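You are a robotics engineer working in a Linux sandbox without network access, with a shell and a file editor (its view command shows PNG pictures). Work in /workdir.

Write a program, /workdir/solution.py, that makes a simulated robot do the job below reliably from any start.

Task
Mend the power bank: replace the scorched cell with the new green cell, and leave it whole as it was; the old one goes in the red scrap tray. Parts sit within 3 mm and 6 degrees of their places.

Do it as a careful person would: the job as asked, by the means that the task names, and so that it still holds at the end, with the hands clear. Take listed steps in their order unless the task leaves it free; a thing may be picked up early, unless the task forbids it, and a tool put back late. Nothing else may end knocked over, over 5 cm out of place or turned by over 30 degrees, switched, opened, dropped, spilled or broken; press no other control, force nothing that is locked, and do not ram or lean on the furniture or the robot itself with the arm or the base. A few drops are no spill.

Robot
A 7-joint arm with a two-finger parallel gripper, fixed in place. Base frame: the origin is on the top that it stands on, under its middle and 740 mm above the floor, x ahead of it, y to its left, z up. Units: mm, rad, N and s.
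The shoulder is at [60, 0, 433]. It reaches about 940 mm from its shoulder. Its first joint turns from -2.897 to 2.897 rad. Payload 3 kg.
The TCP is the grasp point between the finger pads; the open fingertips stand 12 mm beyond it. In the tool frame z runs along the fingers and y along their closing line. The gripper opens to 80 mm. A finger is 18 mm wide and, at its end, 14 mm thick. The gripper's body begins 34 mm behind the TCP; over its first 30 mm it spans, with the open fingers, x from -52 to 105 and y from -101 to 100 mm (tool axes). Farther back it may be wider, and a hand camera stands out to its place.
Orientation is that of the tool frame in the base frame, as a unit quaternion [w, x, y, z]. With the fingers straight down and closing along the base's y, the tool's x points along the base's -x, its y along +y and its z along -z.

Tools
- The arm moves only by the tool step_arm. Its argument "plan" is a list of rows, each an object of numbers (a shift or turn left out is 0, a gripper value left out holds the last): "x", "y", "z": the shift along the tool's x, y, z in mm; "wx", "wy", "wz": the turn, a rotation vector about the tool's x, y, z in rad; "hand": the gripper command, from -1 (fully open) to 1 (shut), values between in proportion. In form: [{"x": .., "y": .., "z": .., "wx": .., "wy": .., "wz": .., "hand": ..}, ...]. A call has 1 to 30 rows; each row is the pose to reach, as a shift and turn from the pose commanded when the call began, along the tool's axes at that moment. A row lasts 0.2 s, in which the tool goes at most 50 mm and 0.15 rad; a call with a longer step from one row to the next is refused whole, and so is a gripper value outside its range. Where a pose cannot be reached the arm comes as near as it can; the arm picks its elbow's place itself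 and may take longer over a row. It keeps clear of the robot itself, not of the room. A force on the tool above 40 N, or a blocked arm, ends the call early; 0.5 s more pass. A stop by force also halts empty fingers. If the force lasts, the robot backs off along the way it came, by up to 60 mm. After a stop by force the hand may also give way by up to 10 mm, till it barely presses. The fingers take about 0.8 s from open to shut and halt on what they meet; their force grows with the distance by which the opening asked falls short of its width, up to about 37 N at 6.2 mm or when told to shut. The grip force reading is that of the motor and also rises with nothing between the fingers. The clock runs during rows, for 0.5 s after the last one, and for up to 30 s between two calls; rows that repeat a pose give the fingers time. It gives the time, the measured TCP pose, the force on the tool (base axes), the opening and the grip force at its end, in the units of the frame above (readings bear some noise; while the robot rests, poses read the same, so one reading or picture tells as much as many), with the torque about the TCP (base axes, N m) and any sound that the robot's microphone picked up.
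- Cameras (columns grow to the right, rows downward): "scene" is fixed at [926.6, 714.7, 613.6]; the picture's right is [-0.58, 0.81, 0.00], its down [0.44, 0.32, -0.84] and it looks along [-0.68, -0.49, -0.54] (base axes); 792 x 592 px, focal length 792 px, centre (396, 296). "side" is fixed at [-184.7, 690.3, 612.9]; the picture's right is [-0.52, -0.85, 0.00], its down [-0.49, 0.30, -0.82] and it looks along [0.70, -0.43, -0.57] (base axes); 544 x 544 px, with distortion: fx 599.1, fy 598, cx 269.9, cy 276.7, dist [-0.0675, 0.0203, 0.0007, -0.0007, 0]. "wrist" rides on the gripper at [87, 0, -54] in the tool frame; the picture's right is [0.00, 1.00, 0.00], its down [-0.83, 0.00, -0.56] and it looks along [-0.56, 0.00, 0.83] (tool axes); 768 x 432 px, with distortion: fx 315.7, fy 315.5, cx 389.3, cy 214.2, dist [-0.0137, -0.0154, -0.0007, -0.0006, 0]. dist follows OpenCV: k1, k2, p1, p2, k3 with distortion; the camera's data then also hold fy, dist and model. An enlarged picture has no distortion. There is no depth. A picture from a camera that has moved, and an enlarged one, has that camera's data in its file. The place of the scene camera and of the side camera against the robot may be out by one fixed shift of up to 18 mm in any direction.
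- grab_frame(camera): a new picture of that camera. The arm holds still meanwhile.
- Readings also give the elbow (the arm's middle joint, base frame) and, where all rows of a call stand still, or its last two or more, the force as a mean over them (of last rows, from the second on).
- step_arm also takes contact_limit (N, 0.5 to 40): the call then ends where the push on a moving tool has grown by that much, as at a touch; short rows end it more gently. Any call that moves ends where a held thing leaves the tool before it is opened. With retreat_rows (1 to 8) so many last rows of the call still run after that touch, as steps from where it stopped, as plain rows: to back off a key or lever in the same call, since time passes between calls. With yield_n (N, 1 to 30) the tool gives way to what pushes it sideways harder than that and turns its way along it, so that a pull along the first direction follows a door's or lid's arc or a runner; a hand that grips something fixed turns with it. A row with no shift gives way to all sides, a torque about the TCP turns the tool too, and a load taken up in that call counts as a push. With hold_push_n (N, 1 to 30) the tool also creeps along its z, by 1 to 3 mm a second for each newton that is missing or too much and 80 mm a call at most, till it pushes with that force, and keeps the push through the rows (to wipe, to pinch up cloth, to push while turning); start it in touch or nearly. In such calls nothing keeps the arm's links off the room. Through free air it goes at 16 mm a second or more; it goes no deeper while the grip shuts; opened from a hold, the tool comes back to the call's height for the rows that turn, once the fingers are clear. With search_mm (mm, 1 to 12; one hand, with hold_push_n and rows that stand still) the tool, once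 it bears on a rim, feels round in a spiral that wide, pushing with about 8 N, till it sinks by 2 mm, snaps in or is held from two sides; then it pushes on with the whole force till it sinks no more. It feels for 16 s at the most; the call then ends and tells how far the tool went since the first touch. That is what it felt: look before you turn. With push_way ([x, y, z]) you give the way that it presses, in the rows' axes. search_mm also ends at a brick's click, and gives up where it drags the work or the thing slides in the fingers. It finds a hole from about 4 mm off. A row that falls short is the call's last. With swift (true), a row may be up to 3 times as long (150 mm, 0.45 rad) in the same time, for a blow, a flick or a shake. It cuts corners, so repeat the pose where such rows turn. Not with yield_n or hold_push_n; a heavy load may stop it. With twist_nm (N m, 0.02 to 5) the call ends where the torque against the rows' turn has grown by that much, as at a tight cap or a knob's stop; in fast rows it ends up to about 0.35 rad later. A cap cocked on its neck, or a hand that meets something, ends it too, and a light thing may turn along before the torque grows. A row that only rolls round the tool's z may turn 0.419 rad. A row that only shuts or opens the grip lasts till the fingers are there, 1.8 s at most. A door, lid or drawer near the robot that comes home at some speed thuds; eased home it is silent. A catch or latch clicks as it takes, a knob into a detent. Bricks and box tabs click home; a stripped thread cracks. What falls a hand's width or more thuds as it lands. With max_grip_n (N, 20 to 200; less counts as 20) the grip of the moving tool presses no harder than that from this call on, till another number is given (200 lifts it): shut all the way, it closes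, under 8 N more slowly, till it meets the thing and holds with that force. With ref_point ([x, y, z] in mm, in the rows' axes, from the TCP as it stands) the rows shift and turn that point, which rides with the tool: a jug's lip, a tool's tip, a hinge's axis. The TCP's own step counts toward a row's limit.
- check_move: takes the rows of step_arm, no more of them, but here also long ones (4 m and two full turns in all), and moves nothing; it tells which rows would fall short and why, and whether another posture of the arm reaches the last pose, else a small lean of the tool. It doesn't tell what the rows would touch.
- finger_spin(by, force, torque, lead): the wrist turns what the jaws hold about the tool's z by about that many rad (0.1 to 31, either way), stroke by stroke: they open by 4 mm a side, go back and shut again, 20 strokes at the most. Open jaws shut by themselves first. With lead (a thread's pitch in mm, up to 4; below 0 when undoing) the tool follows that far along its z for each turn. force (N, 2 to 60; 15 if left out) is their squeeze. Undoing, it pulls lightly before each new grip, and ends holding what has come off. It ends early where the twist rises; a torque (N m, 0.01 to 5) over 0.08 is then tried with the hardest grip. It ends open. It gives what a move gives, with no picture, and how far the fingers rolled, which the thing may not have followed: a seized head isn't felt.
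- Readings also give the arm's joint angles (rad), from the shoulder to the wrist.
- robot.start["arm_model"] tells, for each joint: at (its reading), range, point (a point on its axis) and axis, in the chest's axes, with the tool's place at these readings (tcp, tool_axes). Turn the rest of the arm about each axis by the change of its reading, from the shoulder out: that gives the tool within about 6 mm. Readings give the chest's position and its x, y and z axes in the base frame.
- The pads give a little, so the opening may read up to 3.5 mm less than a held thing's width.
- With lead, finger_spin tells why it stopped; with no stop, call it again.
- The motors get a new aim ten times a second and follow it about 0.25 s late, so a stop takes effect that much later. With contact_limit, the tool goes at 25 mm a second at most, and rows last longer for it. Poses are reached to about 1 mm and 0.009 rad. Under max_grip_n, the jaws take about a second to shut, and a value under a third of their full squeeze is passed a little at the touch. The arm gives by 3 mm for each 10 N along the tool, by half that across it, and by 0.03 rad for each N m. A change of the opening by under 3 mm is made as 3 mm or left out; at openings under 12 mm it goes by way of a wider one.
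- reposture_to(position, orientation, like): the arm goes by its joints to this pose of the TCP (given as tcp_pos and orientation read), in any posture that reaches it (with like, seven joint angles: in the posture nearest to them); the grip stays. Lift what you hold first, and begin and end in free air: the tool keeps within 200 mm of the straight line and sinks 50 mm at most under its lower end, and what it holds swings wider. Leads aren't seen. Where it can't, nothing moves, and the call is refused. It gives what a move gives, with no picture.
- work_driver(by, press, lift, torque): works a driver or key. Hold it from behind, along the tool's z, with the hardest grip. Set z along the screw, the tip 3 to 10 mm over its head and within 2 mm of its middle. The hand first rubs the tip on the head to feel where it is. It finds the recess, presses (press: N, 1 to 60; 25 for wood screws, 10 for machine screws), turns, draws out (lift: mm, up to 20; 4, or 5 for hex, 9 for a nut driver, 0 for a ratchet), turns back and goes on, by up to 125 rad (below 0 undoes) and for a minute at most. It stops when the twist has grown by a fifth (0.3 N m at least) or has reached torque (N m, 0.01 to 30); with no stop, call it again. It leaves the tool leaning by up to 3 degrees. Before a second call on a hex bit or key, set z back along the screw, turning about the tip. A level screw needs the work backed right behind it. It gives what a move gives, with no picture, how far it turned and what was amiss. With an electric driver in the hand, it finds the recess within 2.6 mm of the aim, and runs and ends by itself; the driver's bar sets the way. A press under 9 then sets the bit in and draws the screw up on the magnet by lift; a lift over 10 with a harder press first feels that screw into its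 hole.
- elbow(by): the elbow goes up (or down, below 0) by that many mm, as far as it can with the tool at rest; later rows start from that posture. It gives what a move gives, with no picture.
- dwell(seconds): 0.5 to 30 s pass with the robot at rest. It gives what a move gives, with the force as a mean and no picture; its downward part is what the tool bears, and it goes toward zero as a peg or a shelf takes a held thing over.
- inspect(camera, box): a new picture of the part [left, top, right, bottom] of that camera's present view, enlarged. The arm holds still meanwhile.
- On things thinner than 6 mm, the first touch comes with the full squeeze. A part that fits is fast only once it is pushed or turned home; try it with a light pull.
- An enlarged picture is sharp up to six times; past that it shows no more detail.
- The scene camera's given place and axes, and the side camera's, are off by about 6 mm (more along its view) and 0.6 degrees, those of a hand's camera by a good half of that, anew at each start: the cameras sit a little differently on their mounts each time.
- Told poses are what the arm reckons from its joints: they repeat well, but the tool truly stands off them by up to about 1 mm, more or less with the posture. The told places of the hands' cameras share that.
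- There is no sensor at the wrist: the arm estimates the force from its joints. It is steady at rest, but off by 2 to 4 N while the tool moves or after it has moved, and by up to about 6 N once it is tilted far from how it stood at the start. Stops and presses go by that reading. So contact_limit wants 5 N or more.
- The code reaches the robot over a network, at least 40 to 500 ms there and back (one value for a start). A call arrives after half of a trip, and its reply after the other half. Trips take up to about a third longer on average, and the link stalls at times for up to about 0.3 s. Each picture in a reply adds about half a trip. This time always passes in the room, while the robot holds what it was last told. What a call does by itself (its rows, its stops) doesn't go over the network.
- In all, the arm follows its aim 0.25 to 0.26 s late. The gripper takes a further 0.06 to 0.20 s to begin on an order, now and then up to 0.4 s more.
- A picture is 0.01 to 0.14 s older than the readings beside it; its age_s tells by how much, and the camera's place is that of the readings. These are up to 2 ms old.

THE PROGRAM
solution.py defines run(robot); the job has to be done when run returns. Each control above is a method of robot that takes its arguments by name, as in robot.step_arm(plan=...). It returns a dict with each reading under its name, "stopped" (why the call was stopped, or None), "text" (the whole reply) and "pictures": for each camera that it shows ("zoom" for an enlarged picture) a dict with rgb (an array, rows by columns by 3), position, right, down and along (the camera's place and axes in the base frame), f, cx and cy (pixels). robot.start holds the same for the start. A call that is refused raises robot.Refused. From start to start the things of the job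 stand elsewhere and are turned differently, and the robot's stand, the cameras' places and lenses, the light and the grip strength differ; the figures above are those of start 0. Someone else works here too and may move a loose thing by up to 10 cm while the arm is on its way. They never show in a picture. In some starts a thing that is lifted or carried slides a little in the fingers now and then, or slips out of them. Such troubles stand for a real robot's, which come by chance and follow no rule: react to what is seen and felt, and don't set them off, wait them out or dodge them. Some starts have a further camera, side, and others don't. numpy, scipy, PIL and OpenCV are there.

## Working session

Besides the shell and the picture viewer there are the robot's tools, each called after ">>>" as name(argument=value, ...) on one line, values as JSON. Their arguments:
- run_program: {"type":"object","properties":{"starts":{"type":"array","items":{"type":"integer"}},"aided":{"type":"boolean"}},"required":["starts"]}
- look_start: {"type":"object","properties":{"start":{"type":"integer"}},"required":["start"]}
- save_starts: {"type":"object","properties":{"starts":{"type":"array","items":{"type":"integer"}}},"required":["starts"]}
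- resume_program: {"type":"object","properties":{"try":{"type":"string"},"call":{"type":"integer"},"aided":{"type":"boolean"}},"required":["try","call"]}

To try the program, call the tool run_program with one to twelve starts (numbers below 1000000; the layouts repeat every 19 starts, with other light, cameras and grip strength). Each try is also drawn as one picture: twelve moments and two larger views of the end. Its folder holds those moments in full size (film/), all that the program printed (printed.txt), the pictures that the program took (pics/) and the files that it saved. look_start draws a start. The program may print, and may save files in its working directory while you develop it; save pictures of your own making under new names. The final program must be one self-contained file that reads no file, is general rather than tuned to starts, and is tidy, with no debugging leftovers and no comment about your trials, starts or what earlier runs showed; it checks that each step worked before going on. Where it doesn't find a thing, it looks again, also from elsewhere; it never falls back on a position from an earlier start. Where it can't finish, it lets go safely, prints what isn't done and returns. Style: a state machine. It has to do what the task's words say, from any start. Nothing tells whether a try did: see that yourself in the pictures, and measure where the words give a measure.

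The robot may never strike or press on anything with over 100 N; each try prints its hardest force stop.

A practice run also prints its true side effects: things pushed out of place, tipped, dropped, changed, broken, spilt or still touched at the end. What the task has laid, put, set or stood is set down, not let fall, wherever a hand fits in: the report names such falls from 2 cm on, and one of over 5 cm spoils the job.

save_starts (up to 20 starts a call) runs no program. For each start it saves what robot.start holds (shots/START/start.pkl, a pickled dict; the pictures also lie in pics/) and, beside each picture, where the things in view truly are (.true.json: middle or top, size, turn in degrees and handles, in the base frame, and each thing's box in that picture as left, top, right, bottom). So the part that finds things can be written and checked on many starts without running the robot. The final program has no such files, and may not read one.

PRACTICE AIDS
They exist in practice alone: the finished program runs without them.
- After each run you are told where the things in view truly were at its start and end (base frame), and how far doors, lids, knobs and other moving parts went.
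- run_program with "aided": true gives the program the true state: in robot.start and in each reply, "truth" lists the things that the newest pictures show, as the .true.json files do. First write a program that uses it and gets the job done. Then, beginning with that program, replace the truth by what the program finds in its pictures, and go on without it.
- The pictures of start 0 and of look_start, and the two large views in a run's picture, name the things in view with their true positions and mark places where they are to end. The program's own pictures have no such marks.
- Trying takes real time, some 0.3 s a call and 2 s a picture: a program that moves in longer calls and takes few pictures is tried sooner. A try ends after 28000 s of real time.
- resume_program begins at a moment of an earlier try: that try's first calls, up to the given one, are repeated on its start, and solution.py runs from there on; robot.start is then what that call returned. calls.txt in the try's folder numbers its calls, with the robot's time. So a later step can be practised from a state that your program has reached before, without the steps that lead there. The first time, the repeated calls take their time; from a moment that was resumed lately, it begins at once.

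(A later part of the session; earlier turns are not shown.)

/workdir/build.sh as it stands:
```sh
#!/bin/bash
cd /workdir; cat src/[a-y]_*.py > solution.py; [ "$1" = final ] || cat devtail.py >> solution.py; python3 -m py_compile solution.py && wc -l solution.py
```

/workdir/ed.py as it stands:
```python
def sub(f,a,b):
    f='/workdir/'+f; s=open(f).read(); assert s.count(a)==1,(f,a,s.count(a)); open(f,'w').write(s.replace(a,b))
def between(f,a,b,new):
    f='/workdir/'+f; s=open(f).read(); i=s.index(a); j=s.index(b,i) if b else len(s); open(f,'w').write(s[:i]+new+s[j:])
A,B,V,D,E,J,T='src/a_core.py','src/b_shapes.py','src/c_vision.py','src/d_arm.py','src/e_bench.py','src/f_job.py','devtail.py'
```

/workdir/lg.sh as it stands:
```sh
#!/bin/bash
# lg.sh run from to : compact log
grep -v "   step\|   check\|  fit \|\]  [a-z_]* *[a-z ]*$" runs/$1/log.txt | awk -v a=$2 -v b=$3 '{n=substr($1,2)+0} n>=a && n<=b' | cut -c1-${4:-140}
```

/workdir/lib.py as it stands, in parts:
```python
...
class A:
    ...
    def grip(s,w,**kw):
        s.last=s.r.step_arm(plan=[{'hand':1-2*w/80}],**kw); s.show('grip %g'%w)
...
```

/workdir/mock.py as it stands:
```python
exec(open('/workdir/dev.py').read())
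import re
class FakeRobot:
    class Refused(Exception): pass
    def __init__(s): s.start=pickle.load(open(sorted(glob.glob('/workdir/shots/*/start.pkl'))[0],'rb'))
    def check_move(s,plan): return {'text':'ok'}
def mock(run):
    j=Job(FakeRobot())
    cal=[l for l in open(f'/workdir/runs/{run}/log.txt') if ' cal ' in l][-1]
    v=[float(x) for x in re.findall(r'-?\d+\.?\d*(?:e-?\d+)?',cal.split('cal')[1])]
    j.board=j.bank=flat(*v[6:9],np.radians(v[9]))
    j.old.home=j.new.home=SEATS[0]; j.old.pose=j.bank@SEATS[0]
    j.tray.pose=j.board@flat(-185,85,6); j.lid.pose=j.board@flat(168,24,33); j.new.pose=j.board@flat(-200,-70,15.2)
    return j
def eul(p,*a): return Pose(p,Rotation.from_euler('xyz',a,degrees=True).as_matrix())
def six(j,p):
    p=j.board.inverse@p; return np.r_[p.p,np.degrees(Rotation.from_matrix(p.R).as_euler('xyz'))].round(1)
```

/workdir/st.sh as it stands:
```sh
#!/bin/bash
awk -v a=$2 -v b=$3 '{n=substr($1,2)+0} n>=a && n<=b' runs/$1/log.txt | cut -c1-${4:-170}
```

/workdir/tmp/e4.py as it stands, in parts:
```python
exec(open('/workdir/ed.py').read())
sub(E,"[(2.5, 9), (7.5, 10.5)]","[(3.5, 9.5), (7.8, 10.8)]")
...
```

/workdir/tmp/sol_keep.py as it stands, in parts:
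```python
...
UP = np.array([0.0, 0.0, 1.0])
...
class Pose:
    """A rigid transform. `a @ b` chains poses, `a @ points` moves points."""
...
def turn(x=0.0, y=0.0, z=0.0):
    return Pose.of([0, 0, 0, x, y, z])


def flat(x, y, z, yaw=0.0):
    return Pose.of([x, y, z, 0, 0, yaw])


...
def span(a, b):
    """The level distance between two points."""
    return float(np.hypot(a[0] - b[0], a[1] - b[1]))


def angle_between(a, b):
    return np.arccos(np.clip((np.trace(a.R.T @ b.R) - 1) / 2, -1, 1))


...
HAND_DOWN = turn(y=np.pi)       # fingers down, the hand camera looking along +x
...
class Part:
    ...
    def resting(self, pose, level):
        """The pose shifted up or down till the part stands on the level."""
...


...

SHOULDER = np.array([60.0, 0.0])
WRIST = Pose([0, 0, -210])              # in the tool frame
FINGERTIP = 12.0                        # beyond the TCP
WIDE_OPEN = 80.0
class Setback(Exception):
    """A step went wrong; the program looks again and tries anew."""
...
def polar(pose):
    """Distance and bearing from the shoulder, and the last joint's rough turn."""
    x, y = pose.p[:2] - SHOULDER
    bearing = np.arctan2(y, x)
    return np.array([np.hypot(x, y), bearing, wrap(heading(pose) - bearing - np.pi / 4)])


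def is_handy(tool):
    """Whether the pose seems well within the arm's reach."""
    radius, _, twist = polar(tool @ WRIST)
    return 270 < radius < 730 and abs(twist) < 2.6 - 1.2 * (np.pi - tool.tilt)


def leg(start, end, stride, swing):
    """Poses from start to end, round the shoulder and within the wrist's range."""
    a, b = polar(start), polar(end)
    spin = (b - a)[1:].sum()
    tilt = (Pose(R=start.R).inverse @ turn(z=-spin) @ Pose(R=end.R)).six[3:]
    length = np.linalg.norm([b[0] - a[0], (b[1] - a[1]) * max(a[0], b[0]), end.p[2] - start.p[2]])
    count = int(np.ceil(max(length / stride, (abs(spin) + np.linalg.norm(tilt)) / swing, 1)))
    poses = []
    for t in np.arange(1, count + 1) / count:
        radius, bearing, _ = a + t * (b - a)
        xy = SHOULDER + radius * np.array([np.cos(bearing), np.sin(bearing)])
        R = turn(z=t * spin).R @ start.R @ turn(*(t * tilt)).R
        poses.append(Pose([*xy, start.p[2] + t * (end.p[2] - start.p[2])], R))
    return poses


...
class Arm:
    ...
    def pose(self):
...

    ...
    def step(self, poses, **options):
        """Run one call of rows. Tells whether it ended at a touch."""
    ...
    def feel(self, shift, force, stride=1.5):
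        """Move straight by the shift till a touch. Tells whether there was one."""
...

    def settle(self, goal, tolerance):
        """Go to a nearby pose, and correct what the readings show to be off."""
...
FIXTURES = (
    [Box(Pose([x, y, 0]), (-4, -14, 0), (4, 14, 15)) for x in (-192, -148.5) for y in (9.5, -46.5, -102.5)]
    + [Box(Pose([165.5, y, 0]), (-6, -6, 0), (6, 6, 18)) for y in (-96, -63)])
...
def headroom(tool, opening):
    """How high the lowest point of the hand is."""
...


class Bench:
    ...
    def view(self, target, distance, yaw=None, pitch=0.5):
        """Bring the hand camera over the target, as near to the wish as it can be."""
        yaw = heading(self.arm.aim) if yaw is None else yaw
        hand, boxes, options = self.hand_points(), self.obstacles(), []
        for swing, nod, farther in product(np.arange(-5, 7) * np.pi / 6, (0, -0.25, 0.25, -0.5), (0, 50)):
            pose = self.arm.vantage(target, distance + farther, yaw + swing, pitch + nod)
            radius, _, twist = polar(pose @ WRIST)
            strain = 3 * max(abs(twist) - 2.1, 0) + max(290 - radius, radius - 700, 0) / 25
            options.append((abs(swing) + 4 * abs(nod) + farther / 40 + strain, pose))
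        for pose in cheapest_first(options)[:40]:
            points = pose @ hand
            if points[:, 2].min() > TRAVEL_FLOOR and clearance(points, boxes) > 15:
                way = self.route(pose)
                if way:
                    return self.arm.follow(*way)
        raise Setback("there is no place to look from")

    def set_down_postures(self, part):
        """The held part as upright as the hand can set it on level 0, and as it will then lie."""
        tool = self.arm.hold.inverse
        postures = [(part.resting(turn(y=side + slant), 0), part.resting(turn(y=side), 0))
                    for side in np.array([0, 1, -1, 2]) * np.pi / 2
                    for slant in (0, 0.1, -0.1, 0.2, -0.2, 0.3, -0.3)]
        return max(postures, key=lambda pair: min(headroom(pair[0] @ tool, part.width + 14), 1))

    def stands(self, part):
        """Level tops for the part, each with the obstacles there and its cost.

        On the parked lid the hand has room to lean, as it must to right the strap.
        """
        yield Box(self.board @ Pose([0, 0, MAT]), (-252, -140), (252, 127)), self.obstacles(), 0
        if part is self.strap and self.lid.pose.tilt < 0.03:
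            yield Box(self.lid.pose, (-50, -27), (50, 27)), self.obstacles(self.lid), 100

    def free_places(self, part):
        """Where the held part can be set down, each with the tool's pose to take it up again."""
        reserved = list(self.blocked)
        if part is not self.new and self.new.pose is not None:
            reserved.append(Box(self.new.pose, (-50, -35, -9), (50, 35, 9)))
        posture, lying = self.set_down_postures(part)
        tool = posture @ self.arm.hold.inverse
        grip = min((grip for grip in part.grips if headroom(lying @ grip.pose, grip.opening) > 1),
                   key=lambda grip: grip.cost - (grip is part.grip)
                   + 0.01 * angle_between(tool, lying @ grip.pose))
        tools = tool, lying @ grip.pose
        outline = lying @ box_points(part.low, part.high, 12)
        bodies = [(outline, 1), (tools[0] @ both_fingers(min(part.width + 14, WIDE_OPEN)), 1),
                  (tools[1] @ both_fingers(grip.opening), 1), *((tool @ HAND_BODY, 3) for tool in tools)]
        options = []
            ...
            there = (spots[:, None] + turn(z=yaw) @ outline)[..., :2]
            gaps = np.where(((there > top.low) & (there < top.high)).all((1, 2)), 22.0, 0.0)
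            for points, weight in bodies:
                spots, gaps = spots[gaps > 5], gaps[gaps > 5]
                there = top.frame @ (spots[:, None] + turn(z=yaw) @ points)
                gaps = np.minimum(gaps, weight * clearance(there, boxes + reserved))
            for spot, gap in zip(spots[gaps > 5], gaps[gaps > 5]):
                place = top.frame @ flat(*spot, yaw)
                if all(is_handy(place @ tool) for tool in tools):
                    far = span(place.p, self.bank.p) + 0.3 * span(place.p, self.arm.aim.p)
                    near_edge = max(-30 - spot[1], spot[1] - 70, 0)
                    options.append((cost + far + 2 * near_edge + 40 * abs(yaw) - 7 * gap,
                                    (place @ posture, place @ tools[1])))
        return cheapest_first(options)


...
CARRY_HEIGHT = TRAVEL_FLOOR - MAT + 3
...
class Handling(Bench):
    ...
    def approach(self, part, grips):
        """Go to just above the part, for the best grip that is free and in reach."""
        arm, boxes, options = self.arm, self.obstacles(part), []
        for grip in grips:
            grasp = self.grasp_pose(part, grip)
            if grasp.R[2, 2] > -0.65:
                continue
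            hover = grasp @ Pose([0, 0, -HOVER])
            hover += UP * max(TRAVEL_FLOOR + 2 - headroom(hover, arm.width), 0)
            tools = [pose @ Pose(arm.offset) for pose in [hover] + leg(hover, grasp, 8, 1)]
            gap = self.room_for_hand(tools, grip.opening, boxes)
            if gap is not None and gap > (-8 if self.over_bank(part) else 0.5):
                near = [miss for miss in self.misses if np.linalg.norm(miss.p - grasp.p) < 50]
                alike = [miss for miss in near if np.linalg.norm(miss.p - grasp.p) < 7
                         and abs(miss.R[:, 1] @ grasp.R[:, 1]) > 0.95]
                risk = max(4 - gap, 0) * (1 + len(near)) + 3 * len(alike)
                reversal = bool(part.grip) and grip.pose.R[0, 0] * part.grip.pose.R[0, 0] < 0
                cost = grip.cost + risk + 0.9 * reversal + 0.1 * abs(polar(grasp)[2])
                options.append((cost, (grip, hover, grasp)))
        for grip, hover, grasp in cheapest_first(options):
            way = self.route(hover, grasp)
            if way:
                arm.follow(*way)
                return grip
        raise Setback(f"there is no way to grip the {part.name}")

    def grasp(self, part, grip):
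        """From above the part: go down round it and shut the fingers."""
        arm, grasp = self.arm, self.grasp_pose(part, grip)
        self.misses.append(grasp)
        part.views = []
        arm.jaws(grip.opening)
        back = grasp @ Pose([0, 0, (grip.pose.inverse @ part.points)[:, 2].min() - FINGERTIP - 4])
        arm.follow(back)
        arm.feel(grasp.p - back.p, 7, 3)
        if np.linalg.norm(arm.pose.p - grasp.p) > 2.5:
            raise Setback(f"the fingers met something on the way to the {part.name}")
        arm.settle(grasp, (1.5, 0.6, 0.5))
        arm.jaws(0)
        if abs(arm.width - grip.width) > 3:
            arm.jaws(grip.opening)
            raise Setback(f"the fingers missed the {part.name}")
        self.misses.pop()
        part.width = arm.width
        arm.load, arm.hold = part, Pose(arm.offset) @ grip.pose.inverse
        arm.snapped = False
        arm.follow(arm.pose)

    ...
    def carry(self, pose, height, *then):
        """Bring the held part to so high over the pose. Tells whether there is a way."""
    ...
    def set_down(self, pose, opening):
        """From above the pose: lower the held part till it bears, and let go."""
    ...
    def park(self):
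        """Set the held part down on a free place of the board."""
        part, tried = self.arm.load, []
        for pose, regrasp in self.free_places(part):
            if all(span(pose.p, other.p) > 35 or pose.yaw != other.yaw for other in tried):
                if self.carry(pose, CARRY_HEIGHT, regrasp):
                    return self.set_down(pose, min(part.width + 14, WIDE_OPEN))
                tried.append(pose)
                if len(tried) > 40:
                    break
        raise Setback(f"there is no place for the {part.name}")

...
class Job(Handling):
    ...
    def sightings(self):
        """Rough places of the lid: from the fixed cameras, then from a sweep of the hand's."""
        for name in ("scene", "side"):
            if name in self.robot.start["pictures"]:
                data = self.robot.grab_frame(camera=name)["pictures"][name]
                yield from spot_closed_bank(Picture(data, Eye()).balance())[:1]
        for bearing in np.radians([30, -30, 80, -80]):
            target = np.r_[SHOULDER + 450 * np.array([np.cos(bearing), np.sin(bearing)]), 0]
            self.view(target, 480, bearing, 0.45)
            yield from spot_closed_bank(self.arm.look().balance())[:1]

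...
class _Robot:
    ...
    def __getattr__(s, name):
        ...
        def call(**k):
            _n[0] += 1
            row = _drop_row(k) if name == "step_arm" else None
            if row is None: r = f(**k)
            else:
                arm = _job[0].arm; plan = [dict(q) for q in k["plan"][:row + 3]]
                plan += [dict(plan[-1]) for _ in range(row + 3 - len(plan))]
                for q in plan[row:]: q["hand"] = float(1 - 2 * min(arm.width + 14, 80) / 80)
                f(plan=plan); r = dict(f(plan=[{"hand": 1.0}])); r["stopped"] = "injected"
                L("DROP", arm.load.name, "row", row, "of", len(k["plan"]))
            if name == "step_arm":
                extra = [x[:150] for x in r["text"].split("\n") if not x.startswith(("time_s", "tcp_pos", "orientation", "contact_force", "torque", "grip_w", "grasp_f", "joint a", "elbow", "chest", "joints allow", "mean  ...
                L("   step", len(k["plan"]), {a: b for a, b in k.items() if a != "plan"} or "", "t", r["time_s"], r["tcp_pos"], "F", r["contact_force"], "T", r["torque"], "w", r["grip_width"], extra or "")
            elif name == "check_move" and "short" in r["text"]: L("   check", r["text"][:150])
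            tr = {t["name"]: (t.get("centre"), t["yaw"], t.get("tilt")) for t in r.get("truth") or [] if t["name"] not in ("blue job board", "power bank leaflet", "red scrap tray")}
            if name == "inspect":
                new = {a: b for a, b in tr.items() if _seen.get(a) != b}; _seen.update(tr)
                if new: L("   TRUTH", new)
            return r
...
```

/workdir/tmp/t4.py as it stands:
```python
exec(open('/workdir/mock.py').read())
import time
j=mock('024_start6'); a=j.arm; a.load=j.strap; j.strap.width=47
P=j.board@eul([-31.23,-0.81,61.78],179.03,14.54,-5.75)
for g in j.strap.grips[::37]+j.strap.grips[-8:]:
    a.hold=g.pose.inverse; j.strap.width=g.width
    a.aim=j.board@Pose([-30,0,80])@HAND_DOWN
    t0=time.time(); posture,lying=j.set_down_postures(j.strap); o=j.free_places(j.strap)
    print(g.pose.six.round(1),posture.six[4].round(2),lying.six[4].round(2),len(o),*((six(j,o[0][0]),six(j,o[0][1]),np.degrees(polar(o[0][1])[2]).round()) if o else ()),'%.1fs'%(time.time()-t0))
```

```bash
cd /workdir && cat > tmp/e5.py <<'E'
exec(open('/workdir/ed.py').read())
between(D,'def is_handy(','def leg(start','''def strain(tool):
    """0 for a pose that the arm reaches with its elbow up, and more the less it does."""
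    wrist = tool @ WRIST
    radius, bearing, twist = polar(wrist)
    outward, sideways, up = turn(z=-bearing) @ tool.R[:, 2]
    pitch = np.arctan2(outward, -up)
    out = radius - WRIST_OFFSET * np.cos(pitch)
    down = SHOULDER[2] - wrist.p[2] + WRIST_OFFSET * np.sin(pitch)
    reach = np.hypot(out, down)
    corner = np.arccos(min((FOREARM ** 2 + reach ** 2 - UPPER_ARM ** 2) / (2 * FOREARM * reach), 1))
    fold = pitch + corner - np.arctan2(out, down) + 0.6 * abs(sideways)
    return (10 * max(fold - 0.34, 0) + max(270 - radius, radius - 720, 0) / 25
            + 3 * max(abs(twist) + 1.2 * np.arccos(min(-up, 1)) - 2.6, 0))


''')
sub(D,'''SHOULDER = np.array([60.0, 0.0])
''','''SHOULDER = np.array([60.0, 0.0, 433.0])
UPPER_ARM, FOREARM, WRIST_OFFSET = 327.0, 393.0, 88.0
''')
sub(D,"x, y = pose.p[:2] - SHOULDER","x, y, _ = pose.p - SHOULDER")
sub(D,"xy = SHOULDER + radius","xy = SHOULDER[:2] + radius")
sub(J,"target = np.r_[SHOULDER + 450 * np.array([np.cos(bearing), np.sin(bearing)]), 0]","target = flat(*SHOULDER[:2], 0, bearing) @ [450, 0, 0]")
sub(E,'''            radius, _, twist = polar(pose @ WRIST)
            strain = 3 * max(abs(twist) - 2.1, 0) + max(290 - radius, radius - 700, 0) / 25
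            options.append((abs(swing) + 4 * abs(nod) + farther / 40 + strain, pose))
''','''            options.append((abs(swing) + 4 * abs(nod) + farther / 40 + 2 * strain(pose), pose))
''')
sub(E,"if all(is_handy(place @ tool) for tool in tools):","if not any(strain(place @ tool) for tool in tools):")
sub(J,"cost = grip.cost + risk + 0.9 * reversal + 0.1 * abs(polar(grasp)[2])","cost = grip.cost + risk + 2 * strain(grasp) + 0.9 * reversal + 0.1 * abs(polar(grasp)[2])")
sub(E,"(4, 14, 15))","(4, 14, 17))")
sub(J,'''        arm.feel(grasp.p - back.p, 7, 3)
        if np.linalg.norm(arm.pose.p - grasp.p) > 2.5:
            raise Setback(f"the fingers met something on the way to the {part.name}")
        arm.settle(grasp, (1.5, 0.6, 0.5))
''','''        if not arm.feel(grasp.p - back.p, 7, 3):
            arm.settle(grasp, (1.5, 0.6, 0.5))
        elif np.linalg.norm(arm.pose.p - grasp.p) < 2:
            arm.step([arm.pose + UP * 0.6])
        else:
            raise Setback(f"the fingers met something on the way to the {part.name}")
''')
between(E,'''        postures = [(part.resting''','''    def stands(''','''        postures = [(part.resting(turn(y=side + slant), gap), part.resting(turn(y=side), 0))
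                    for side in np.array([0, 1, -1, 2]) * np.pi / 2
                    for slant in (0, 0.1, -0.1, 0.2, -0.2, 0.3, -0.3) for gap in (0, 3)]
        return max(postures, key=lambda pair: min(headroom(pair[0] @ tool, part.width + 14), 1))

''')
sub(T,'''"w", r["grip_width"], extra or "")''','''"w", r["grip_width"], extra or "", "Q", r["text"].split("joint angles: ")[1].split("\\n")[0], "E", r["text"].split("elbow: ")[1].split("\\n")[0], "S %.2f" % strain(_job[0].arm.aim))''')
E
python3 tmp/e5.py; python3 -W ignore tmp/t4.py | cut -c1-170 | head -12; cat > tmp/t6.py <<'E'
exec(open('/workdir/mock.py').read())
for r in (240,270,300,350,400,500,600,700): print(r,[round(strain(Pose([60+r,0,22])@turn(x=s)@turn(y=-p)@turn(z=.8)@HAND_DOWN),2) for p,s in [(0,0),(.3,0),(.6,0),(-.6,0),(0,.38),(0,.8)]])
E
python3 tmp/t6.py; ./build.sh
```

```text
[0.  0.  3.6 0.  3.1 0. ] 0.0 0.0 686 [-108.   -24.    21.7    0.     0.     0. ] [-108.   -24.    25.3 -180.     0.  -180. ] -85.0 0.9s
[-8.4  0.   2.7  3.   0.   1. ] 0.0 0.0 117 [-12.   72.   21.7   0.    0.  -90. ] [-12.   72.   25.3 180.    0.  -90. ] 4.0 0.7s
[ 9.8  0.  -0.5 -0.  -2.2 -0. ] -0.1 0.0 67 [-12.   72.   25.1   0.   -5.7  90. ] [ -12.    72.    25.3 -180.     0.   -90. ] 4.0 0.6s
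[13.2  0.  -1.5 -2.9 -0.   1.3] -0.3 0.0 35 [144.   24.   49.5   0.  -17.2 -45. ] [144.   24.   52.3 180.    0.  -45. ] 61.0 0.7s
[-9.4  0.  -6.8  0.   1.5  0. ] 1.57 1.57 57 [-36.   96.   13.8 -45.   90.    0. ] [ -35.    97.    22.9 -180.   -46.5 -135. ] -45.0 0.7s
[-11.6   0.   -9.6   2.3   0.    2.1] 1.57 1.57 40 [-12.  108.   13.8 -45.   90.    0. ] [ -11.   109.    22.9 -180.   -46.5 -135. ] -44.0 0.7s
[  8.6   0.  -13.1   0.   -1.3   0. ] -1.57 -1.57 3 [108.   96.   13.8 -45.  -90.    0. ] [107.   97.   22.9 180.  -46.5 -45. ] 54.0 0.7s
[  2.1   0.  -12.9  -0.9  -0.    3. ] -3.04 3.14 81 [-12.   84.    9.7 180.   -5.7  90. ] [-12.   85.9  22.2 180.  -44.2 -90. ] 3.0 0.7s
[ -1.    0.  -16.3   0.    0.7   0. ] 1.87 1.57 0 0.6s
[  0.   22.  -13.5  -0.   -0.    1.6] 3.14 3.14 11 [ 36.  96.   6. 180.   0. 135.] [ 34.6  97.4  22.2 180.  -44.2 -45. ] 50.0 0.6s
[  5.4   0.  -15.2   0.    0.2   0. ] 3.14 3.14 77 [ -12.   84.    6. -180.    0.  -90.] [ -12.    85.9   22.2 -180.   -44.2  -90. ] 3.0 0.7s
[ -7.    0.  -14.3   0.   -0.1   0. ] 3.14 3.14 15 [ -12.  108.    6. -180.    0.  -90.] [ -12.   109.9   22.2 -180.   -44.2  -90. ] 1.0 0.7s
240 [np.float64(1.2), np.float64(9.25), np.float64(16.4), 0.0, np.float64(1.13), 0.0]
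270 [np.float64(0.0), np.float64(6.95), np.float64(14.16), 0.0, 0.0, 0.0]
300 [0.0, np.float64(4.72), np.float64(11.95), 0.0, 0.0, 0.0]
350 [0.0, np.float64(1.87), np.float64(8.34), 0.0, 0.0, 0.0]
400 [0.0, np.float64(0.47), np.float64(5.31), 0.0, 0.0, 0.0]
500 [0.0, 0.0, np.float64(2.62), 0.0, 0.0, 0.0]
600 [0.0, 0.0, np.float64(0.14), 0.0, 0.0, 0.0]
700 [0.0, 0.0, 0.0, np.float64(3.94), 0.0, 0.0]
1690 solution.py
```

```bash
cd /workdir && cat > tmp/e6.py <<'E'
exec(open('/workdir/ed.py').read())
between(E,'''    def set_down_postures(self''','''    def stands(''','''    def set_down_postures(self, part):
        """How the hand can set the held part on level 0 and how it will then lie, upright first."""
        tool = self.arm.hold.inverse
        for side in np.array([0, 1, -1, 2]) * np.pi / 2:
            for slant, gap in product((0, 0.1, -0.1, 0.2, -0.2, 0.3, -0.3), (0, 3)):
                posture = part.resting(turn(y=side + slant), gap)
                if headroom(posture @ tool, part.width + 14) > 1:
                    yield posture, part.resting(turn(y=side), 0)
                    break

''')
sub(E,"def free_places(self, part):","def free_places(self, part, posture, lying):")
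sub(E,"        posture, lying = self.set_down_postures(part)\n","")
between(J,'''        part, tried = self.arm.load, []''','''        raise Setback(f"there is no place for''','''        part = self.arm.load
        for posture, lying in self.set_down_postures(part):
            tried = []
            for pose, regrasp in self.free_places(part, posture, lying):
                if len(tried) < 25 and all(span(pose.p, other.p) > 35 or angle_between(pose, other) > 0.1
                                           for other in tried):
                    if self.carry(pose, CARRY_HEIGHT, regrasp):
                        return self.set_down(pose, min(part.width + 14, WIDE_OPEN))
                    tried.append(pose)
''')
E
python3 tmp/e6.py; ./build.sh
```

```text
1692 solution.py
```

>>> run_program(starts=[1,3,6,7,8,9,12,15,16,17,18,4], aided=true)

```text
start 1: the program ran to its end; ended at 215 s after 212 calls; force stops 0; side effects: none; picture: runs/027_start1/film.png
truly, at the start (base frame, mm): green cell middle [293.0, -49.0, 15.0], turned -162.0 degrees; power bank lid middle [499.0, -173.0, 49.0], turned 135.0 degrees; red scrap tray top [428.0, 18.0, 10.0], turned 135.0 degrees; scrap tray middle [428.0, 18.0, 19.0], turned 135.0 degrees; clamped power bank middle [499.0, -173.0, 29.0], turned 135.0 degrees; blue job board middle [488.0, -184.0, 9.0], turned 135.0 degrees
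truly, at the end (base frame, mm): green cell middle [521.0, -174.0, 45.0], turned 135.0 degrees; power bank lid middle [499.0, -173.0, 49.0], turned 135.0 degrees; scorched cell middle [425.0, 15.0, 19.0], turned 135.0 degrees; red scrap tray top [428.0, 18.0, 10.0], turned 135.0 degrees; clamped power bank middle [499.0, -173.0, 29.0], turned 135.0 degrees; blue job board middle [488.0, -184.0, 9.0], turned 135.0 degrees; scrap tray middle [428.0, 18.0, 19.0], turned 135.0 degrees; power bank leaflet middle [329.0, -427.0, 133.0], turned 129.0 degrees
The power bank is mended and the scorched cell is in the scrap tray.

start 3: the program ran to its end; ended at 352 s after 237 calls; force stops 0; side effects: none; picture: runs/027_start3/film.png
truly, at the start (base frame, mm): green cell middle [580.0, 143.0, 15.0], turned 89.0 degrees; power bank lid middle [475.0, 180.0, 49.0], turned -180.0 degrees; red scrap tray top [290.0, 265.0, 10.0], turned -180.0 degrees; power bank leaflet middle [499.0, -126.0, 133.0], turned 174.0 degrees; clamped power bank middle [475.0, 180.0, 29.0], turned -180.0 degrees; blue job board middle [475.0, 165.0, 9.0], turned -180.0 degrees
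truly, at the end (base frame, mm): green cell middle [491.0, 195.0, 45.0], turned -180.0 degrees; power bank lid middle [475.0, 180.0, 49.0], turned 180.0 degrees; scorched cell middle [289.0, 264.0, 19.0], turned -180.0 degrees; red scrap tray top [290.0, 265.0, 10.0], turned 180.0 degrees; clamped power bank middle [475.0, 180.0, 29.0], turned 180.0 degrees; blue job board middle [475.0, 165.0, 9.0], turned 180.0 degrees; scrap tray middle [290.0, 265.0, 19.0], turned 180.0 degrees; power bank leaflet middle [499.0, -126.0, 133.0], turned 174.0 degrees
The power bank is mended and the scorched cell is in the scrap tray.

start 6: the program ran to its end; ended at 344 s after 246 calls; force stops 0; side effects: none; picture: runs/027_start6/film.png
truly, at the start (base frame, mm): green cell middle [278.0, 209.0, 15.0], turned 162.0 degrees; power bank lid middle [475.0, 280.0, 49.0], turned -180.0 degrees; red scrap tray top [290.0, 365.0, 10.0], turned -180.0 degrees; clamped power bank middle [475.0, 280.0, 29.0], turned -180.0 degrees; blue job board middle [475.0, 265.0, 9.0], turned -180.0 degrees; scrap tray middle [290.0, 365.0, 19.0], turned -180.0 degrees; power bank leaflet middle [515.0, -20.0, 133.0], turned -180.0 degrees
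truly, at the end (base frame, mm): green cell middle [491.0, 295.0, 45.0], turned 180.0 degrees; power bank lid middle [475.0, 280.0, 49.0], turned 180.0 degrees; scorched cell middle [289.0, 365.0, 19.0], turned -180.0 degrees; red scrap tray top [290.0, 365.0, 10.0], turned 180.0 degrees; clamped power bank middle [475.0, 280.0, 29.0], turned -180.0 degrees; blue job board middle [475.0, 265.0, 9.0], turned 180.0 degrees; scrap tray middle [290.0, 365.0, 19.0], turned 180.0 degrees; power bank leaflet middle [515.0, -20.0, 133.0], turned -180.0 degrees
The power bank is mended and the scorched cell is in the scrap tray.

start 7: the program ran to its end; ended at 264 s after 233 calls; force stops 0; side effects: none; picture: runs/027_start7/film.png
truly, at the start (base frame, mm): green cell middle [253.0, -23.0, 15.0], turned 83.0 degrees; power bank lid middle [463.0, -138.0, 49.0], turned 135.0 degrees; red scrap tray top [392.0, 53.0, 10.0], turned 135.0 degrees; scrap tray middle [392.0, 53.0, 19.0], turned 135.0 degrees
truly, at the end (base frame, mm): green cell middle [486.0, -138.0, 45.0], turned 135.0 degrees; power bank lid middle [463.0, -138.0, 49.0], turned 135.0 degrees; scorched cell middle [393.0, 54.0, 19.0], turned 135.0 degrees; red scrap tray top [392.0, 53.0, 10.0], turned 135.0 degrees; clamped power bank middle [463.0, -138.0, 29.0], turned 135.0 degrees; blue job board middle [453.0, -148.0, 9.0], turned 135.0 degrees; scrap tray middle [392.0, 53.0, 19.0], turned 135.0 degrees; power bank leaflet middle [199.0, -325.0, 133.0], turned 139.0 degrees
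While putting the lid back: the lid has left the fingers.
The power bank is mended and the scorched cell is in the scrap tray.

start 8: the program ran to its end; ended at 287 s after 220 calls; force stops 0; side effects: none; picture: runs/027_start8/film.png
truly, at the start (base frame, mm): green cell middle [248.0, 211.0, 15.0], turned 42.0 degrees; power bank lid middle [475.0, 280.0, 49.0], turned -180.0 degrees; red scrap tray top [290.0, 365.0, 10.0], turned -180.0 degrees; clamped power bank middle [475.0, 280.0, 29.0], turned -180.0 degrees; blue job board middle [475.0, 265.0, 9.0], turned -180.0 degrees; power bank leaflet middle [456.0, -24.0, 133.0], turned -175.0 degrees; scrap tray middle [290.0, 365.0, 19.0], turned -180.0 degrees
truly, at the end (base frame, mm): green cell middle [492.0, 295.0, 45.0], turned -180.0 degrees; power bank lid middle [475.0, 280.0, 49.0], turned -180.0 degrees; scorched cell middle [291.0, 366.0, 19.0], turned 180.0 degrees; red scrap tray top [290.0, 365.0, 10.0], turned 180.0 degrees; clamped power bank middle [475.0, 280.0, 29.0], turned -180.0 degrees; blue job board middle [475.0, 265.0, 9.0], turned 180.0 degrees; scrap tray middle [290.0, 365.0, 19.0], turned 180.0 degrees; power bank leaflet middle [456.0, -24.0, 133.0], turned -175.0 degrees
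The power bank is mended and the scorched cell is in the scrap tray.

start 9: the program ran to its end; ended at 298 s after 243 calls; force stops 0; side effects: none; picture: runs/027_start9/film.png
truly, at the start (base frame, mm): green cell middle [373.0, 320.0, 15.0], turned -88.0 degrees; power bank lid middle [475.0, 280.0, 49.0], turned -180.0 degrees; red scrap tray top [240.0, 288.0, 10.0], turned -87.0 degrees; clamped power bank middle [475.0, 280.0, 29.0], turned -180.0 degrees; blue job board middle [475.0, 265.0, 9.0], turned -180.0 degrees; scrap tray middle [240.0, 288.0, 19.0], turned -87.0 degrees; power bank leaflet middle [446.0, -37.0, 133.0], turned -172.0 degrees
truly, at the end (base frame, mm): green cell middle [491.0, 296.0, 45.0], turned -180.0 degrees; power bank lid middle [475.0, 280.0, 49.0], turned 180.0 degrees; scorched cell middle [239.0, 288.0, 19.0], turned -87.0 degrees; red scrap tray top [240.0, 288.0, 10.0], turned -87.0 degrees; clamped power bank middle [475.0, 280.0, 29.0], turned -180.0 degrees; blue job board middle [475.0, 265.0, 9.0], turned -180.0 degrees; scrap tray middle [240.0, 288.0, 19.0], turned -87.0 degrees; power bank leaflet middle [446.0, -37.0, 133.0], turned -172.0 degrees
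The power bank is mended and the scorched cell is in the scrap tray.

start 12: the program ran to its end; ended at 318 s after 353 calls; force stops 0; side effects: none; picture: runs/027_start12/film.png
truly, at the start (base frame, mm): green cell middle [187.0, 266.0, 15.0], turned -28.0 degrees; power bank lid middle [425.0, 280.0, 49.0], turned -180.0 degrees; red scrap tray top [240.0, 365.0, 10.0], turned -180.0 degrees; scrap tray middle [240.0, 365.0, 19.0], turned -180.0 degrees; clamped power bank middle [425.0, 280.0, 29.0], turned -180.0 degrees; blue job board middle [425.0, 265.0, 9.0], turned -180.0 degrees
truly, at the end (base frame, mm): green cell middle [441.0, 295.0, 45.0], turned -180.0 degrees; power bank lid middle [425.0, 280.0, 49.0], turned -180.0 degrees; scorched cell middle [240.0, 368.0, 19.0], turned 180.0 degrees; red scrap tray top [240.0, 365.0, 10.0], turned -180.0 degrees; clamped power bank middle [425.0, 280.0, 29.0], turned -180.0 degrees; blue job board middle [425.0, 265.0, 9.0], turned -180.0 degrees; scrap tray middle [240.0, 365.0, 19.0], turned -180.0 degrees; power bank leaflet middle [505.0, -23.0, 133.0], turned 175.0 degrees
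The power bank is mended and the scorched cell is in the scrap tray.

start 15: the program ran to its end; ended at 250 s after 219 calls; force stops 0; side effects: none; picture: runs/027_start15/film.png
truly, at the start (base frame, mm): green cell middle [250.0, 243.0, 17.0], turned -25.0 degrees; power bank lid middle [475.0, 280.0, 49.0], turned -180.0 degrees; red scrap tray top [290.0, 365.0, 10.0], turned -180.0 degrees; power bank leaflet middle [378.0, -24.0, 133.0], turned 174.0 degrees; clamped power bank middle [475.0, 280.0, 29.0], turned -180.0 degrees; blue job board middle [475.0, 265.0, 9.0], turned -180.0 degrees
truly, at the end (base frame, mm): green cell middle [491.0, 295.0, 45.0], turned 180.0 degrees; power bank lid middle [475.0, 280.0, 49.0], turned 180.0 degrees; scorched cell middle [288.0, 366.0, 19.0], turned -180.0 degrees; red scrap tray top [290.0, 365.0, 10.0], turned -180.0 degrees; clamped power bank middle [475.0, 280.0, 29.0], turned 180.0 degrees; blue job board middle [475.0, 265.0, 9.0], turned -180.0 degrees; scrap tray middle [290.0, 365.0, 19.0], turned -180.0 degrees; power bank leaflet middle [378.0, -24.0, 133.0], turned 174.0 degrees
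The power bank is mended and the scorched cell is in the scrap tray.

start 16: the program ran to its end; ended at 467 s after 544 calls; force stops 0; side effects: none; picture: runs/027_start16/film.png
truly, at the start (base frame, mm): green cell middle [262.0, -6.0, 15.0], turned -122.0 degrees; power bank lid middle [463.0, -138.0, 49.0], turned 135.0 degrees; red scrap tray top [392.0, 53.0, 10.0], turned 135.0 degrees; clamped power bank middle [463.0, -138.0, 29.0], turned 135.0 degrees; scrap tray middle [392.0, 53.0, 19.0], turned 135.0 degrees; blue job board middle [453.0, -148.0, 9.0], turned 135.0 degrees; power bank leaflet middle [232.0, -331.0, 133.0], turned 136.0 degrees
truly, at the end (base frame, mm): green cell middle [463.0, -161.0, 45.0], turned 135.0 degrees; green cell middle [505.0, -44.0, 15.0], turned 90.0 degrees; cell strap middle [370.0, -79.0, 14.0], turned 135.0 degrees; power bank lid middle [599.0, -240.0, 20.0], turned 135.0 degrees; scorched cell middle [391.0, 51.0, 19.0], turned 135.0 degrees; red scrap tray top [392.0, 53.0, 10.0], turned 135.0 degrees; clamped power bank middle [463.0, -138.0, 29.0], turned 135.0 degrees; blue job board middle [453.0, -149.0, 9.0], turned 135.0 degrees; scrap tray middle [392.0, 53.0, 19.0], turned 135.0 degrees; power bank leaflet middle [232.0, -331.0, 133.0], turned 136.0 degrees
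While putting in the new cell: a pose is out of reach.
Not done: putting in the new cell; putting the strap back; putting the lid back; checking the result

start 17: the program ran to its end; ended at 243 s after 217 calls; force stops 0; side effects: none; picture: runs/027_start17/film.png
truly, at the start (base frame, mm): green cell middle [203.0, 274.0, 15.0], turned -27.0 degrees; power bank lid middle [425.0, 280.0, 49.0], turned -180.0 degrees; red scrap tray top [240.0, 365.0, 10.0], turned -180.0 degrees; scrap tray middle [240.0, 365.0, 19.0], turned -180.0 degrees; clamped power bank middle [425.0, 280.0, 29.0], turned -180.0 degrees
truly, at the end (base frame, mm): green cell middle [441.0, 296.0, 45.0], turned -180.0 degrees; power bank lid middle [425.0, 280.0, 49.0], turned -180.0 degrees; scorched cell middle [239.0, 363.0, 19.0], turned 180.0 degrees; red scrap tray top [240.0, 365.0, 10.0], turned 180.0 degrees; clamped power bank middle [425.0, 280.0, 29.0], turned -180.0 degrees; blue job board middle [425.0, 265.0, 9.0], turned -180.0 degrees; scrap tray middle [240.0, 365.0, 19.0], turned 180.0 degrees; power bank leaflet middle [421.0, -36.0, 133.0], turned -177.0 degrees
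The power bank is mended and the scorched cell is in the scrap tray.

start 18: the program ran to its end; ended at 225 s after 219 calls; force stops 0; side effects: none; picture: runs/027_start18/film.png
truly, at the start (base frame, mm): green cell middle [479.0, 391.0, 15.0], turned -71.0 degrees; power bank lid middle [475.0, 280.0, 49.0], turned -180.0 degrees; red scrap tray top [290.0, 365.0, 10.0], turned -180.0 degrees; power bank leaflet middle [407.0, -38.0, 133.0], turned 178.0 degrees; clamped power bank middle [475.0, 280.0, 29.0], turned -180.0 degrees; blue job board middle [475.0, 265.0, 9.0], turned -180.0 degrees; scrap tray middle [290.0, 365.0, 19.0], turned -180.0 degrees
truly, at the end (base frame, mm): green cell middle [491.0, 295.0, 45.0], turned -180.0 degrees; power bank lid middle [475.0, 280.0, 49.0], turned -180.0 degrees; scorched cell middle [289.0, 362.0, 19.0], turned -180.0 degrees; red scrap tray top [290.0, 365.0, 10.0], turned 180.0 degrees; clamped power bank middle [475.0, 280.0, 29.0], turned -180.0 degrees; blue job board middle [475.0, 265.0, 9.0], turned 180.0 degrees; scrap tray middle [290.0, 365.0, 19.0], turned 180.0 degrees; power bank leaflet middle [407.0, -38.0, 133.0], turned 178.0 degrees
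The power bank is mended and the scorched cell is in the scrap tray.

start 4: the program ran to its end; ended at 291 s after 236 calls; force stops 0; side effects: none; picture: runs/027_start4/film.png
truly, at the start (base frame, mm): green cell middle [303.0, -61.0, 15.0], turned 24.0 degrees; power bank lid middle [499.0, -173.0, 49.0], turned 135.0 degrees; red scrap tray top [428.0, 18.0, 10.0], turned 135.0 degrees; scrap tray middle [428.0, 18.0, 19.0], turned 135.0 degrees; clamped power bank middle [499.0, -173.0, 29.0], turned 135.0 degrees
truly, at the end (base frame, mm): green cell middle [520.0, -173.0, 45.0], turned 135.0 degrees; power bank lid middle [499.0, -173.0, 49.0], turned 135.0 degrees; scorched cell middle [426.0, 18.0, 19.0], turned 135.0 degrees; red scrap tray top [428.0, 18.0, 10.0], turned 135.0 degrees; clamped power bank middle [499.0, -173.0, 29.0], turned 135.0 degrees; blue job board middle [488.0, -184.0, 9.0], turned 135.0 degrees; scrap tray middle [428.0, 18.0, 19.0], turned 135.0 degrees; power bank leaflet middle [279.0, -404.0, 133.0], turned 129.0 degrees
The power bank is mended and the scorched cell is in the scrap tray.
```

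```bash
cd /workdir && cat > post.py <<'E'
import sys,glob,re,numpy as np
for f in sorted(glob.glob(f'runs/{sys.argv[1]}*/log.txt')):
    R=[]
    for l in open(f):
        m=re.search(r'^\[(\d+)\].* Q \[(.*?)\] E \[(.*?)\] S (\S+)',l)
        if m: R.append([float(m[1]),*map(float,m[2].split(',')),*map(float,m[3].split(',')),float(m[4])])
    R=np.array(R); k=R[:,10].argmin(); j=np.abs(R[:,5]).argmax(); t=open(f).read()
    print(f[5:-8],'minelbow',R[k,10],'@',int(R[k,0]),'j5',R[j,5],'@',int(R[j,0]),'j3 %.2f'%np.abs(R[:,3]).max(),'j6min',R[:,6].min(),'j7',R[:,7].min(),R[:,7].max(),'Smax',R[:,11].max(),'checks',t.count('   check'),'leant',t.count('leant'))
E
python3 post.py 027; ./lg.sh 027_start16 115 260 | grep -v INSERT | head -60
```

```text
027_start1 minelbow 509.9 @ 186 j5 1.635 @ 158 j3 0.90 j6min -0.325 j7 -2.482 0.445 Smax 0.37 checks 0 leant 0
027_start12 minelbow 536.2 @ 52 j5 1.763 @ 225 j3 0.69 j6min -0.232 j7 -2.466 1.042 Smax 0.0 checks 96 leant 0
027_start15 minelbow 518.9 @ 190 j5 -2.053 @ 126 j3 0.67 j6min -0.091 j7 -2.218 1.358 Smax 0.0 checks 0 leant 0
027_start16 minelbow 515.0 @ 52 j5 2.876 @ 143 j3 1.68 j6min -0.576 j7 -2.78 0.25 Smax 1.18 checks 100 leant 0
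027_start17 minelbow 536.9 @ 192 j5 -1.721 @ 25 j3 0.61 j6min -0.176 j7 -2.461 0.752 Smax 0.0 checks 4 leant 0
027_start18 minelbow 526.0 @ 192 j5 -1.691 @ 25 j3 0.54 j6min -0.096 j7 -2.222 1.183 Smax 0.0 checks 0 leant 0
027_start3 minelbow 539.9 @ 210 j5 -1.754 @ 25 j3 0.56 j6min -0.248 j7 -2.461 0.826 Smax 0.14 checks 0 leant 0
027_start4 minelbow 526.9 @ 52 j5 -1.649 @ 25 j3 0.64 j6min -0.195 j7 -2.475 0.56 Smax 0.0 checks 0 leant 0
027_start6 minelbow 517.9 @ 207 j5 -1.593 @ 25 j3 0.49 j6min -0.403 j7 -2.344 1.138 Smax 0.0 checks 0 leant 0
027_start7 minelbow 549.0 @ 178 j5 -1.768 @ 25 j3 0.58 j6min -0.367 j7 -2.534 0.775 Smax 1.25 checks 0 leant 0
027_start8 minelbow 515.8 @ 192 j5 -2.522 @ 129 j3 0.68 j6min -0.103 j7 -2.288 1.368 Smax 0.0 checks 0 leant 0
027_start9 minelbow 524.0 @ 52 j5 -1.658 @ 25 j3 0.44 j6min -0.271 j7 -2.299 0.826 Smax 0.0 checks 0 leant 0
[115] SCRAP_OLD_CELL
[118]    TRUTH {'scorched cell': ([391.0, 51.0, 19.0], 135.0, 38)}
[118]   found scrap tray [-185.0, 84.61, 6.0, 0.0, 0.0, 0.03]
[118]   tray_is_filled -> True
[121]   found new cell [-234.66, -49.2, 15.22, 0.0, 0.0, 102.75]
[123]   grip [-4.   -1.98  9.31  0.    3.12  0.33] [17.   24.    0.82]
[133]    TRUTH {'green cell': ([262.0, -6.0, 52.0], -122.0, 1)}
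[133]   hold [-4.64 -0.14 11.62] [0.   0.11 0.22]
[136] SETBACK a pose is out of reach
[139]   carry -> False [16.0, 15.55, 44.4, -22.0, 0.0, 0.0]
[141]   carry -> False [-36.0, 96.0, 15.22, 0.0, 0.0, -45.0]
[144]    TRUTH {'green cell': ([514.0, -72.0, 53.0], 135.0, 12)}
[144]   hold [-5.32 -0.89 11.48] [-0.    0.12  0.05]
[144]   carry -> True [-12.0, 84.0, 15.22, 0.0, 0.0, 0.0]
[181]    TRUTH {'green cell': ([514.0, -71.0, 15.0], 135.0, 14)}
[181]   found new cell [-11.94, 83.41, 15.22, 0.0, 0.0, -0.04]
[183]   grip [-4.    0.    7.    0.    3.14  0.  ] [17. 32.  0.]
[193]    TRUTH {'green cell': ([514.0, -70.0, 52.0], 135.0, 14)}
[193]   hold [-4.67 -0.97  8.89] [0.   0.41 0.09]
[195]   carry -> False [16.0, 15.55, 44.4, -22.0, 0.0, 0.0]
[198]    TRUTH {'green cell': ([506.0, -45.0, 53.0], 90.0, 14)}
[198]   hold [-5.15 -0.51  8.97] [0.   0.33 0.24]
[198]   carry -> True [-36.0, 96.0, 15.22, 0.0, 0.0, -45.0]
[211]    TRUTH {'green cell': ([506.0, -45.0, 15.0], 90.0, 15)}
[211]   found new cell [-35.63, 95.97, 15.22, 0.0, 0.0, -44.76]
[213]   grip [-4.    0.    7.    0.    3.14  0.  ] [17. 32.  0.]
[223]    TRUTH {'green cell': ([506.0, -45.0, 52.0], 90.0, 18)}
[223]   hold [-4.52 -0.51  9.05] [0.   0.06 0.31]
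[225]   carry -> False [16.0, 15.55, 44.4, -22.0, 0.0, 0.0]
[228]    TRUTH {'green cell': ([506.0, -45.0, 53.0], 90.0, 18)}
[228]   hold [-5.02 -0.15  9.06] [0.   0.06 0.27]
[228]   carry -> True [-36.0, 96.0, 15.22, 0.0, 0.0, -45.0]
[241]    TRUTH {'green cell': ([505.0, -44.0, 15.0], 90.0, 16)}
[241]   found new cell [-36.91, 95.89, 15.22, 0.0, 0.0, -45.16]
[243]   grip [-4.    0.    7.    0.    3.14  0.  ] [17. 32.  0.]
[253]    TRUTH {'green cell': ([505.0, -44.0, 53.0], 90.0, 14)}
[253]   hold [-4.75 -0.48  7.32] [-0.   -0.25  0.36]
[255]   carry -> False [16.0, 15.55, 44.4, -22.0, 0.0, 0.0]
[258]   hold [-4.62 -0.48  7.69] [ 0.   -0.24  0.45]
[258]   carry -> True [-36.0, 96.0, 15.22, 0.0, 0.0, -45.0]
```

```bash
cd /workdir && ./st.sh 027_start16 117 145 400 | grep "step\|check" | sed 's/F \[.*\] w/w/' | cut -c1-290; ./st.sh 027_start16 192 198 400 | grep "step\|check" | sed 's/F \[.*\] w/w/' | cut -c1-290; echo; grep "   check" runs/027_start12/log.txt | sed -n '1,4p;50,52p' | cut -c1-200; grep -B30 -m1 "   check" runs/027_start12/log.txt | grep -v "step\|fit" | tail -5
```

```text
[117]    step 5  t 121.2 [415.8, 29.2, 105.0] w 25.5  Q [0.499, 0.475, -0.457, 2.499, 0.862, 0.789, 0.038] E [261.8, 69.1, 679.9] S 0.00
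[120]    step 5  t 123.1 [284.7, -29.5, 81.6] w 25.5  Q [0.367, 0.449, -0.426, 2.789, 1.026, 0.604, -0.316] E [263.1, 41.0, 685.1] S 0.00
[123]    step 18  t 127.9 [268.4, -16.1, 69.9] w 25.5  Q [0.124, 0.478, 0.068, 2.824, 1.606, 0.106, -2.435] E [276.2, 32.9, 675.8] S 0.00
[125]    step 1  t 128.9 [268.4, -16.1, 69.9] w 25.5  Q [0.124, 0.478, 0.068, 2.824, 1.606, 0.106, -2.433] E [276.2, 32.9, 675.8] S 0.85
[126]    step 2  t 129.9 [264.1, -13.0, 40.7] w 25.5  Q [0.15, 0.614, 0.038, 2.721, 1.859, 0.127, -2.693] E [306.1, 40.0, 644.0] S 0.85
[127]    step 6 {'contact_limit': 7} t 131.7 [261.0, -10.9, 25.4] w 25.5  Q [0.197, 0.679, 0.0, 2.677, 1.957, 0.159, -2.78] E [317.0, 51.9, 626.9] S 1.06
[128]    step 2  t 132.7 [260.9, -11.0, 25.5] w 25.5  Q [0.197, 0.677, 0.0, 2.679, 1.955, 0.159, -2.78] E [317.0, 51.1, 626.9] S 1.17
[129]    step 1  t 133.9 [260.9, -11.0, 25.5] w 16.8  Q [0.197, 0.679, 0.0, 2.679, 1.957, 0.159, -2.78] E [317.0, 51.1, 626.9] S 1.18
[130]    step 2  t 134.9 [260.9, -11.0, 25.5] w 16.8  Q [0.197, 0.679, 0.0, 2.677, 1.957, 0.159, -2.78] E [317.0, 52.2, 627.0] S 1.18
[131]    step 8  t 137.1 [260.9, -11.0, 37.1] w 16.8  Q [0.176, 0.63, 0.023, 2.712, 1.902, 0.141, -2.726] E [309.0, 45.8, 640.0] S 1.16
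[132]    step 3  t 138.2 [260.9, -11.1, 62.8] w 16.8  Q [0.127, 0.513, 0.077, 2.801, 1.737, 0.11, -2.553] E [284.1, 35.0, 667.9] S 1.16
[135]    step 21  t 143.4 [441.9, -98.0, 86.7] w 16.8  Q [-0.255, 0.768, 0.284, 2.114, 2.236, -0.571, -1.925] E [333.1, -46.9, 605.0] S 1.16
[136]    step 8  t 144.6 [458.9, -111.6, 85.9] w 16.8 ['out of reach, approached as far as the arm can: row 3 (row 3: joint 5, 6 at its end (1 is at the shoulder); short by 11.0 mm and 0.07 rad)'] Q [0.056, 0.84, -0.154, 1.901, 2.854, -0.572, -2.382] E [349.9, 4.0, 582.9] S 0.00
[137]    step 2  t 146.3 [459.4, -109.9, 92.4] w 16.8  Q [0.061, 0.82, -0.154, 1.915, 2.848, -0.572, -2.372] E [346.8, 5.1, 589.2] S 0.00
[138]    check would fall short: row 1, 2, 3 (row 1: joint 5, 6 at its end (1 is at the shoulder); short by 35.0 mm and 0.244 rad; another posture of the arm reaches
[139]    check would fall short: row 2, 3, 4 (row 2: joint 5, 6 at its end (1 is at the shoulder); short by 35.0 mm and 0.244 rad; another posture of the arm reaches
[140]    check would fall short: row 1, 2 (row 1: joint 5, 6 at its end (1 is at the shoulder); short by 25.0 mm and 0.279 rad; another posture of the arm reaches th
[141]    check would fall short: row 1, 2 (row 1: joint 5, 6 at its end (1 is at the shoulder); short by 25.0 mm and 0.279 rad; another posture of the arm reaches th
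[143]    step 7  t 150.3 [510.4, -68.2, 63.6] w 16.8  Q [-0.243, 0.873, 0.154, 1.808, 2.876, -0.482, -2.264] E [348.9, -58.9, 574.2] S 0.00
[145]    step 2  t 151.5 [510.2, -67.2, 64.4] w 16.8  Q [-0.241, 0.869, 0.154, 1.812, 2.876, -0.482, -2.262] E [348.0, -58.0, 575.2] S 0.00
[192]    step 3  t 174.4 [510.9, -67.3, 59.8] w 16.8  Q [-0.387, 0.906, 0.372, 1.84, 2.513, -0.517, -1.944] E [345.0, -84.0, 568.0] S 0.00
[194]    check would fall short: row 2, 3, 4 (row 2: joint 5, 6 at its end (1 is at the shoulder); short by 46.0 mm and 0.262 rad; another posture of the arm reaches
[195]    check would fall short: row 2, 3, 4 (row 2: joint 5, 6 at its end (1 is at the shoulder); short by 53.0 mm and 0.297 rad; another posture of the arm reaches
[197]    step 9  t 178.1 [505.9, -40.6, 61.2] w 16.8  Q [-0.297, 0.878, 0.323, 1.868, 2.581, -0.487, -1.157] E [348.0, -61.0, 575.1] S 0.00

[120]    check would fall short: row 6, 7 (row 6: the arm would meet the robot's body; short by 4.0 mm and 0.332 rad; no clear posture reaches the last pose from her
[121]    check would fall short: row 6, 7 (row 6: the arm would meet the robot's body; short by 4.0 mm and 0.332 rad; no clear posture reaches the last pose from her
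[122]    check would fall short: row 6, 7 (row 6: the arm would meet the robot's body; short by 4.0 mm and 0.297 rad; no clear posture reaches the last pose from her
[123]    check would fall short: row 6, 7 (row 6: the arm would meet the robot's body; short by 4.0 mm and 0.297 rad; no clear posture reaches the last pose from her
[169]    check would fall short: row 3 (row 3: the arm would meet the robot's body; short by 28.0 mm and 0.0 rad; no clear posture reaches the last pose from here; i
[170]    check would fall short: row 3 (row 3: the arm would meet the robot's body; short by 25.0 mm and 0.0 rad; no clear posture reaches the last pose from here; i
[171]    check would fall short: row 3 (row 3: the arm would meet the robot's body; short by 25.0 mm and 0.0 rad; no clear posture reaches the last pose from here; i
[116]  study new cell
[119]   found new cell [-237.27, -13.76, 15.22, 0.0, 0.0, 152.11]
[119]  take new cell
[119]  approach new cell
[120]    check would fall short: row 6, 7 (row 6: the arm would meet the robot's body; short by 4.0 mm and 0.332 rad; no clear posture reaches the last pose from her
```

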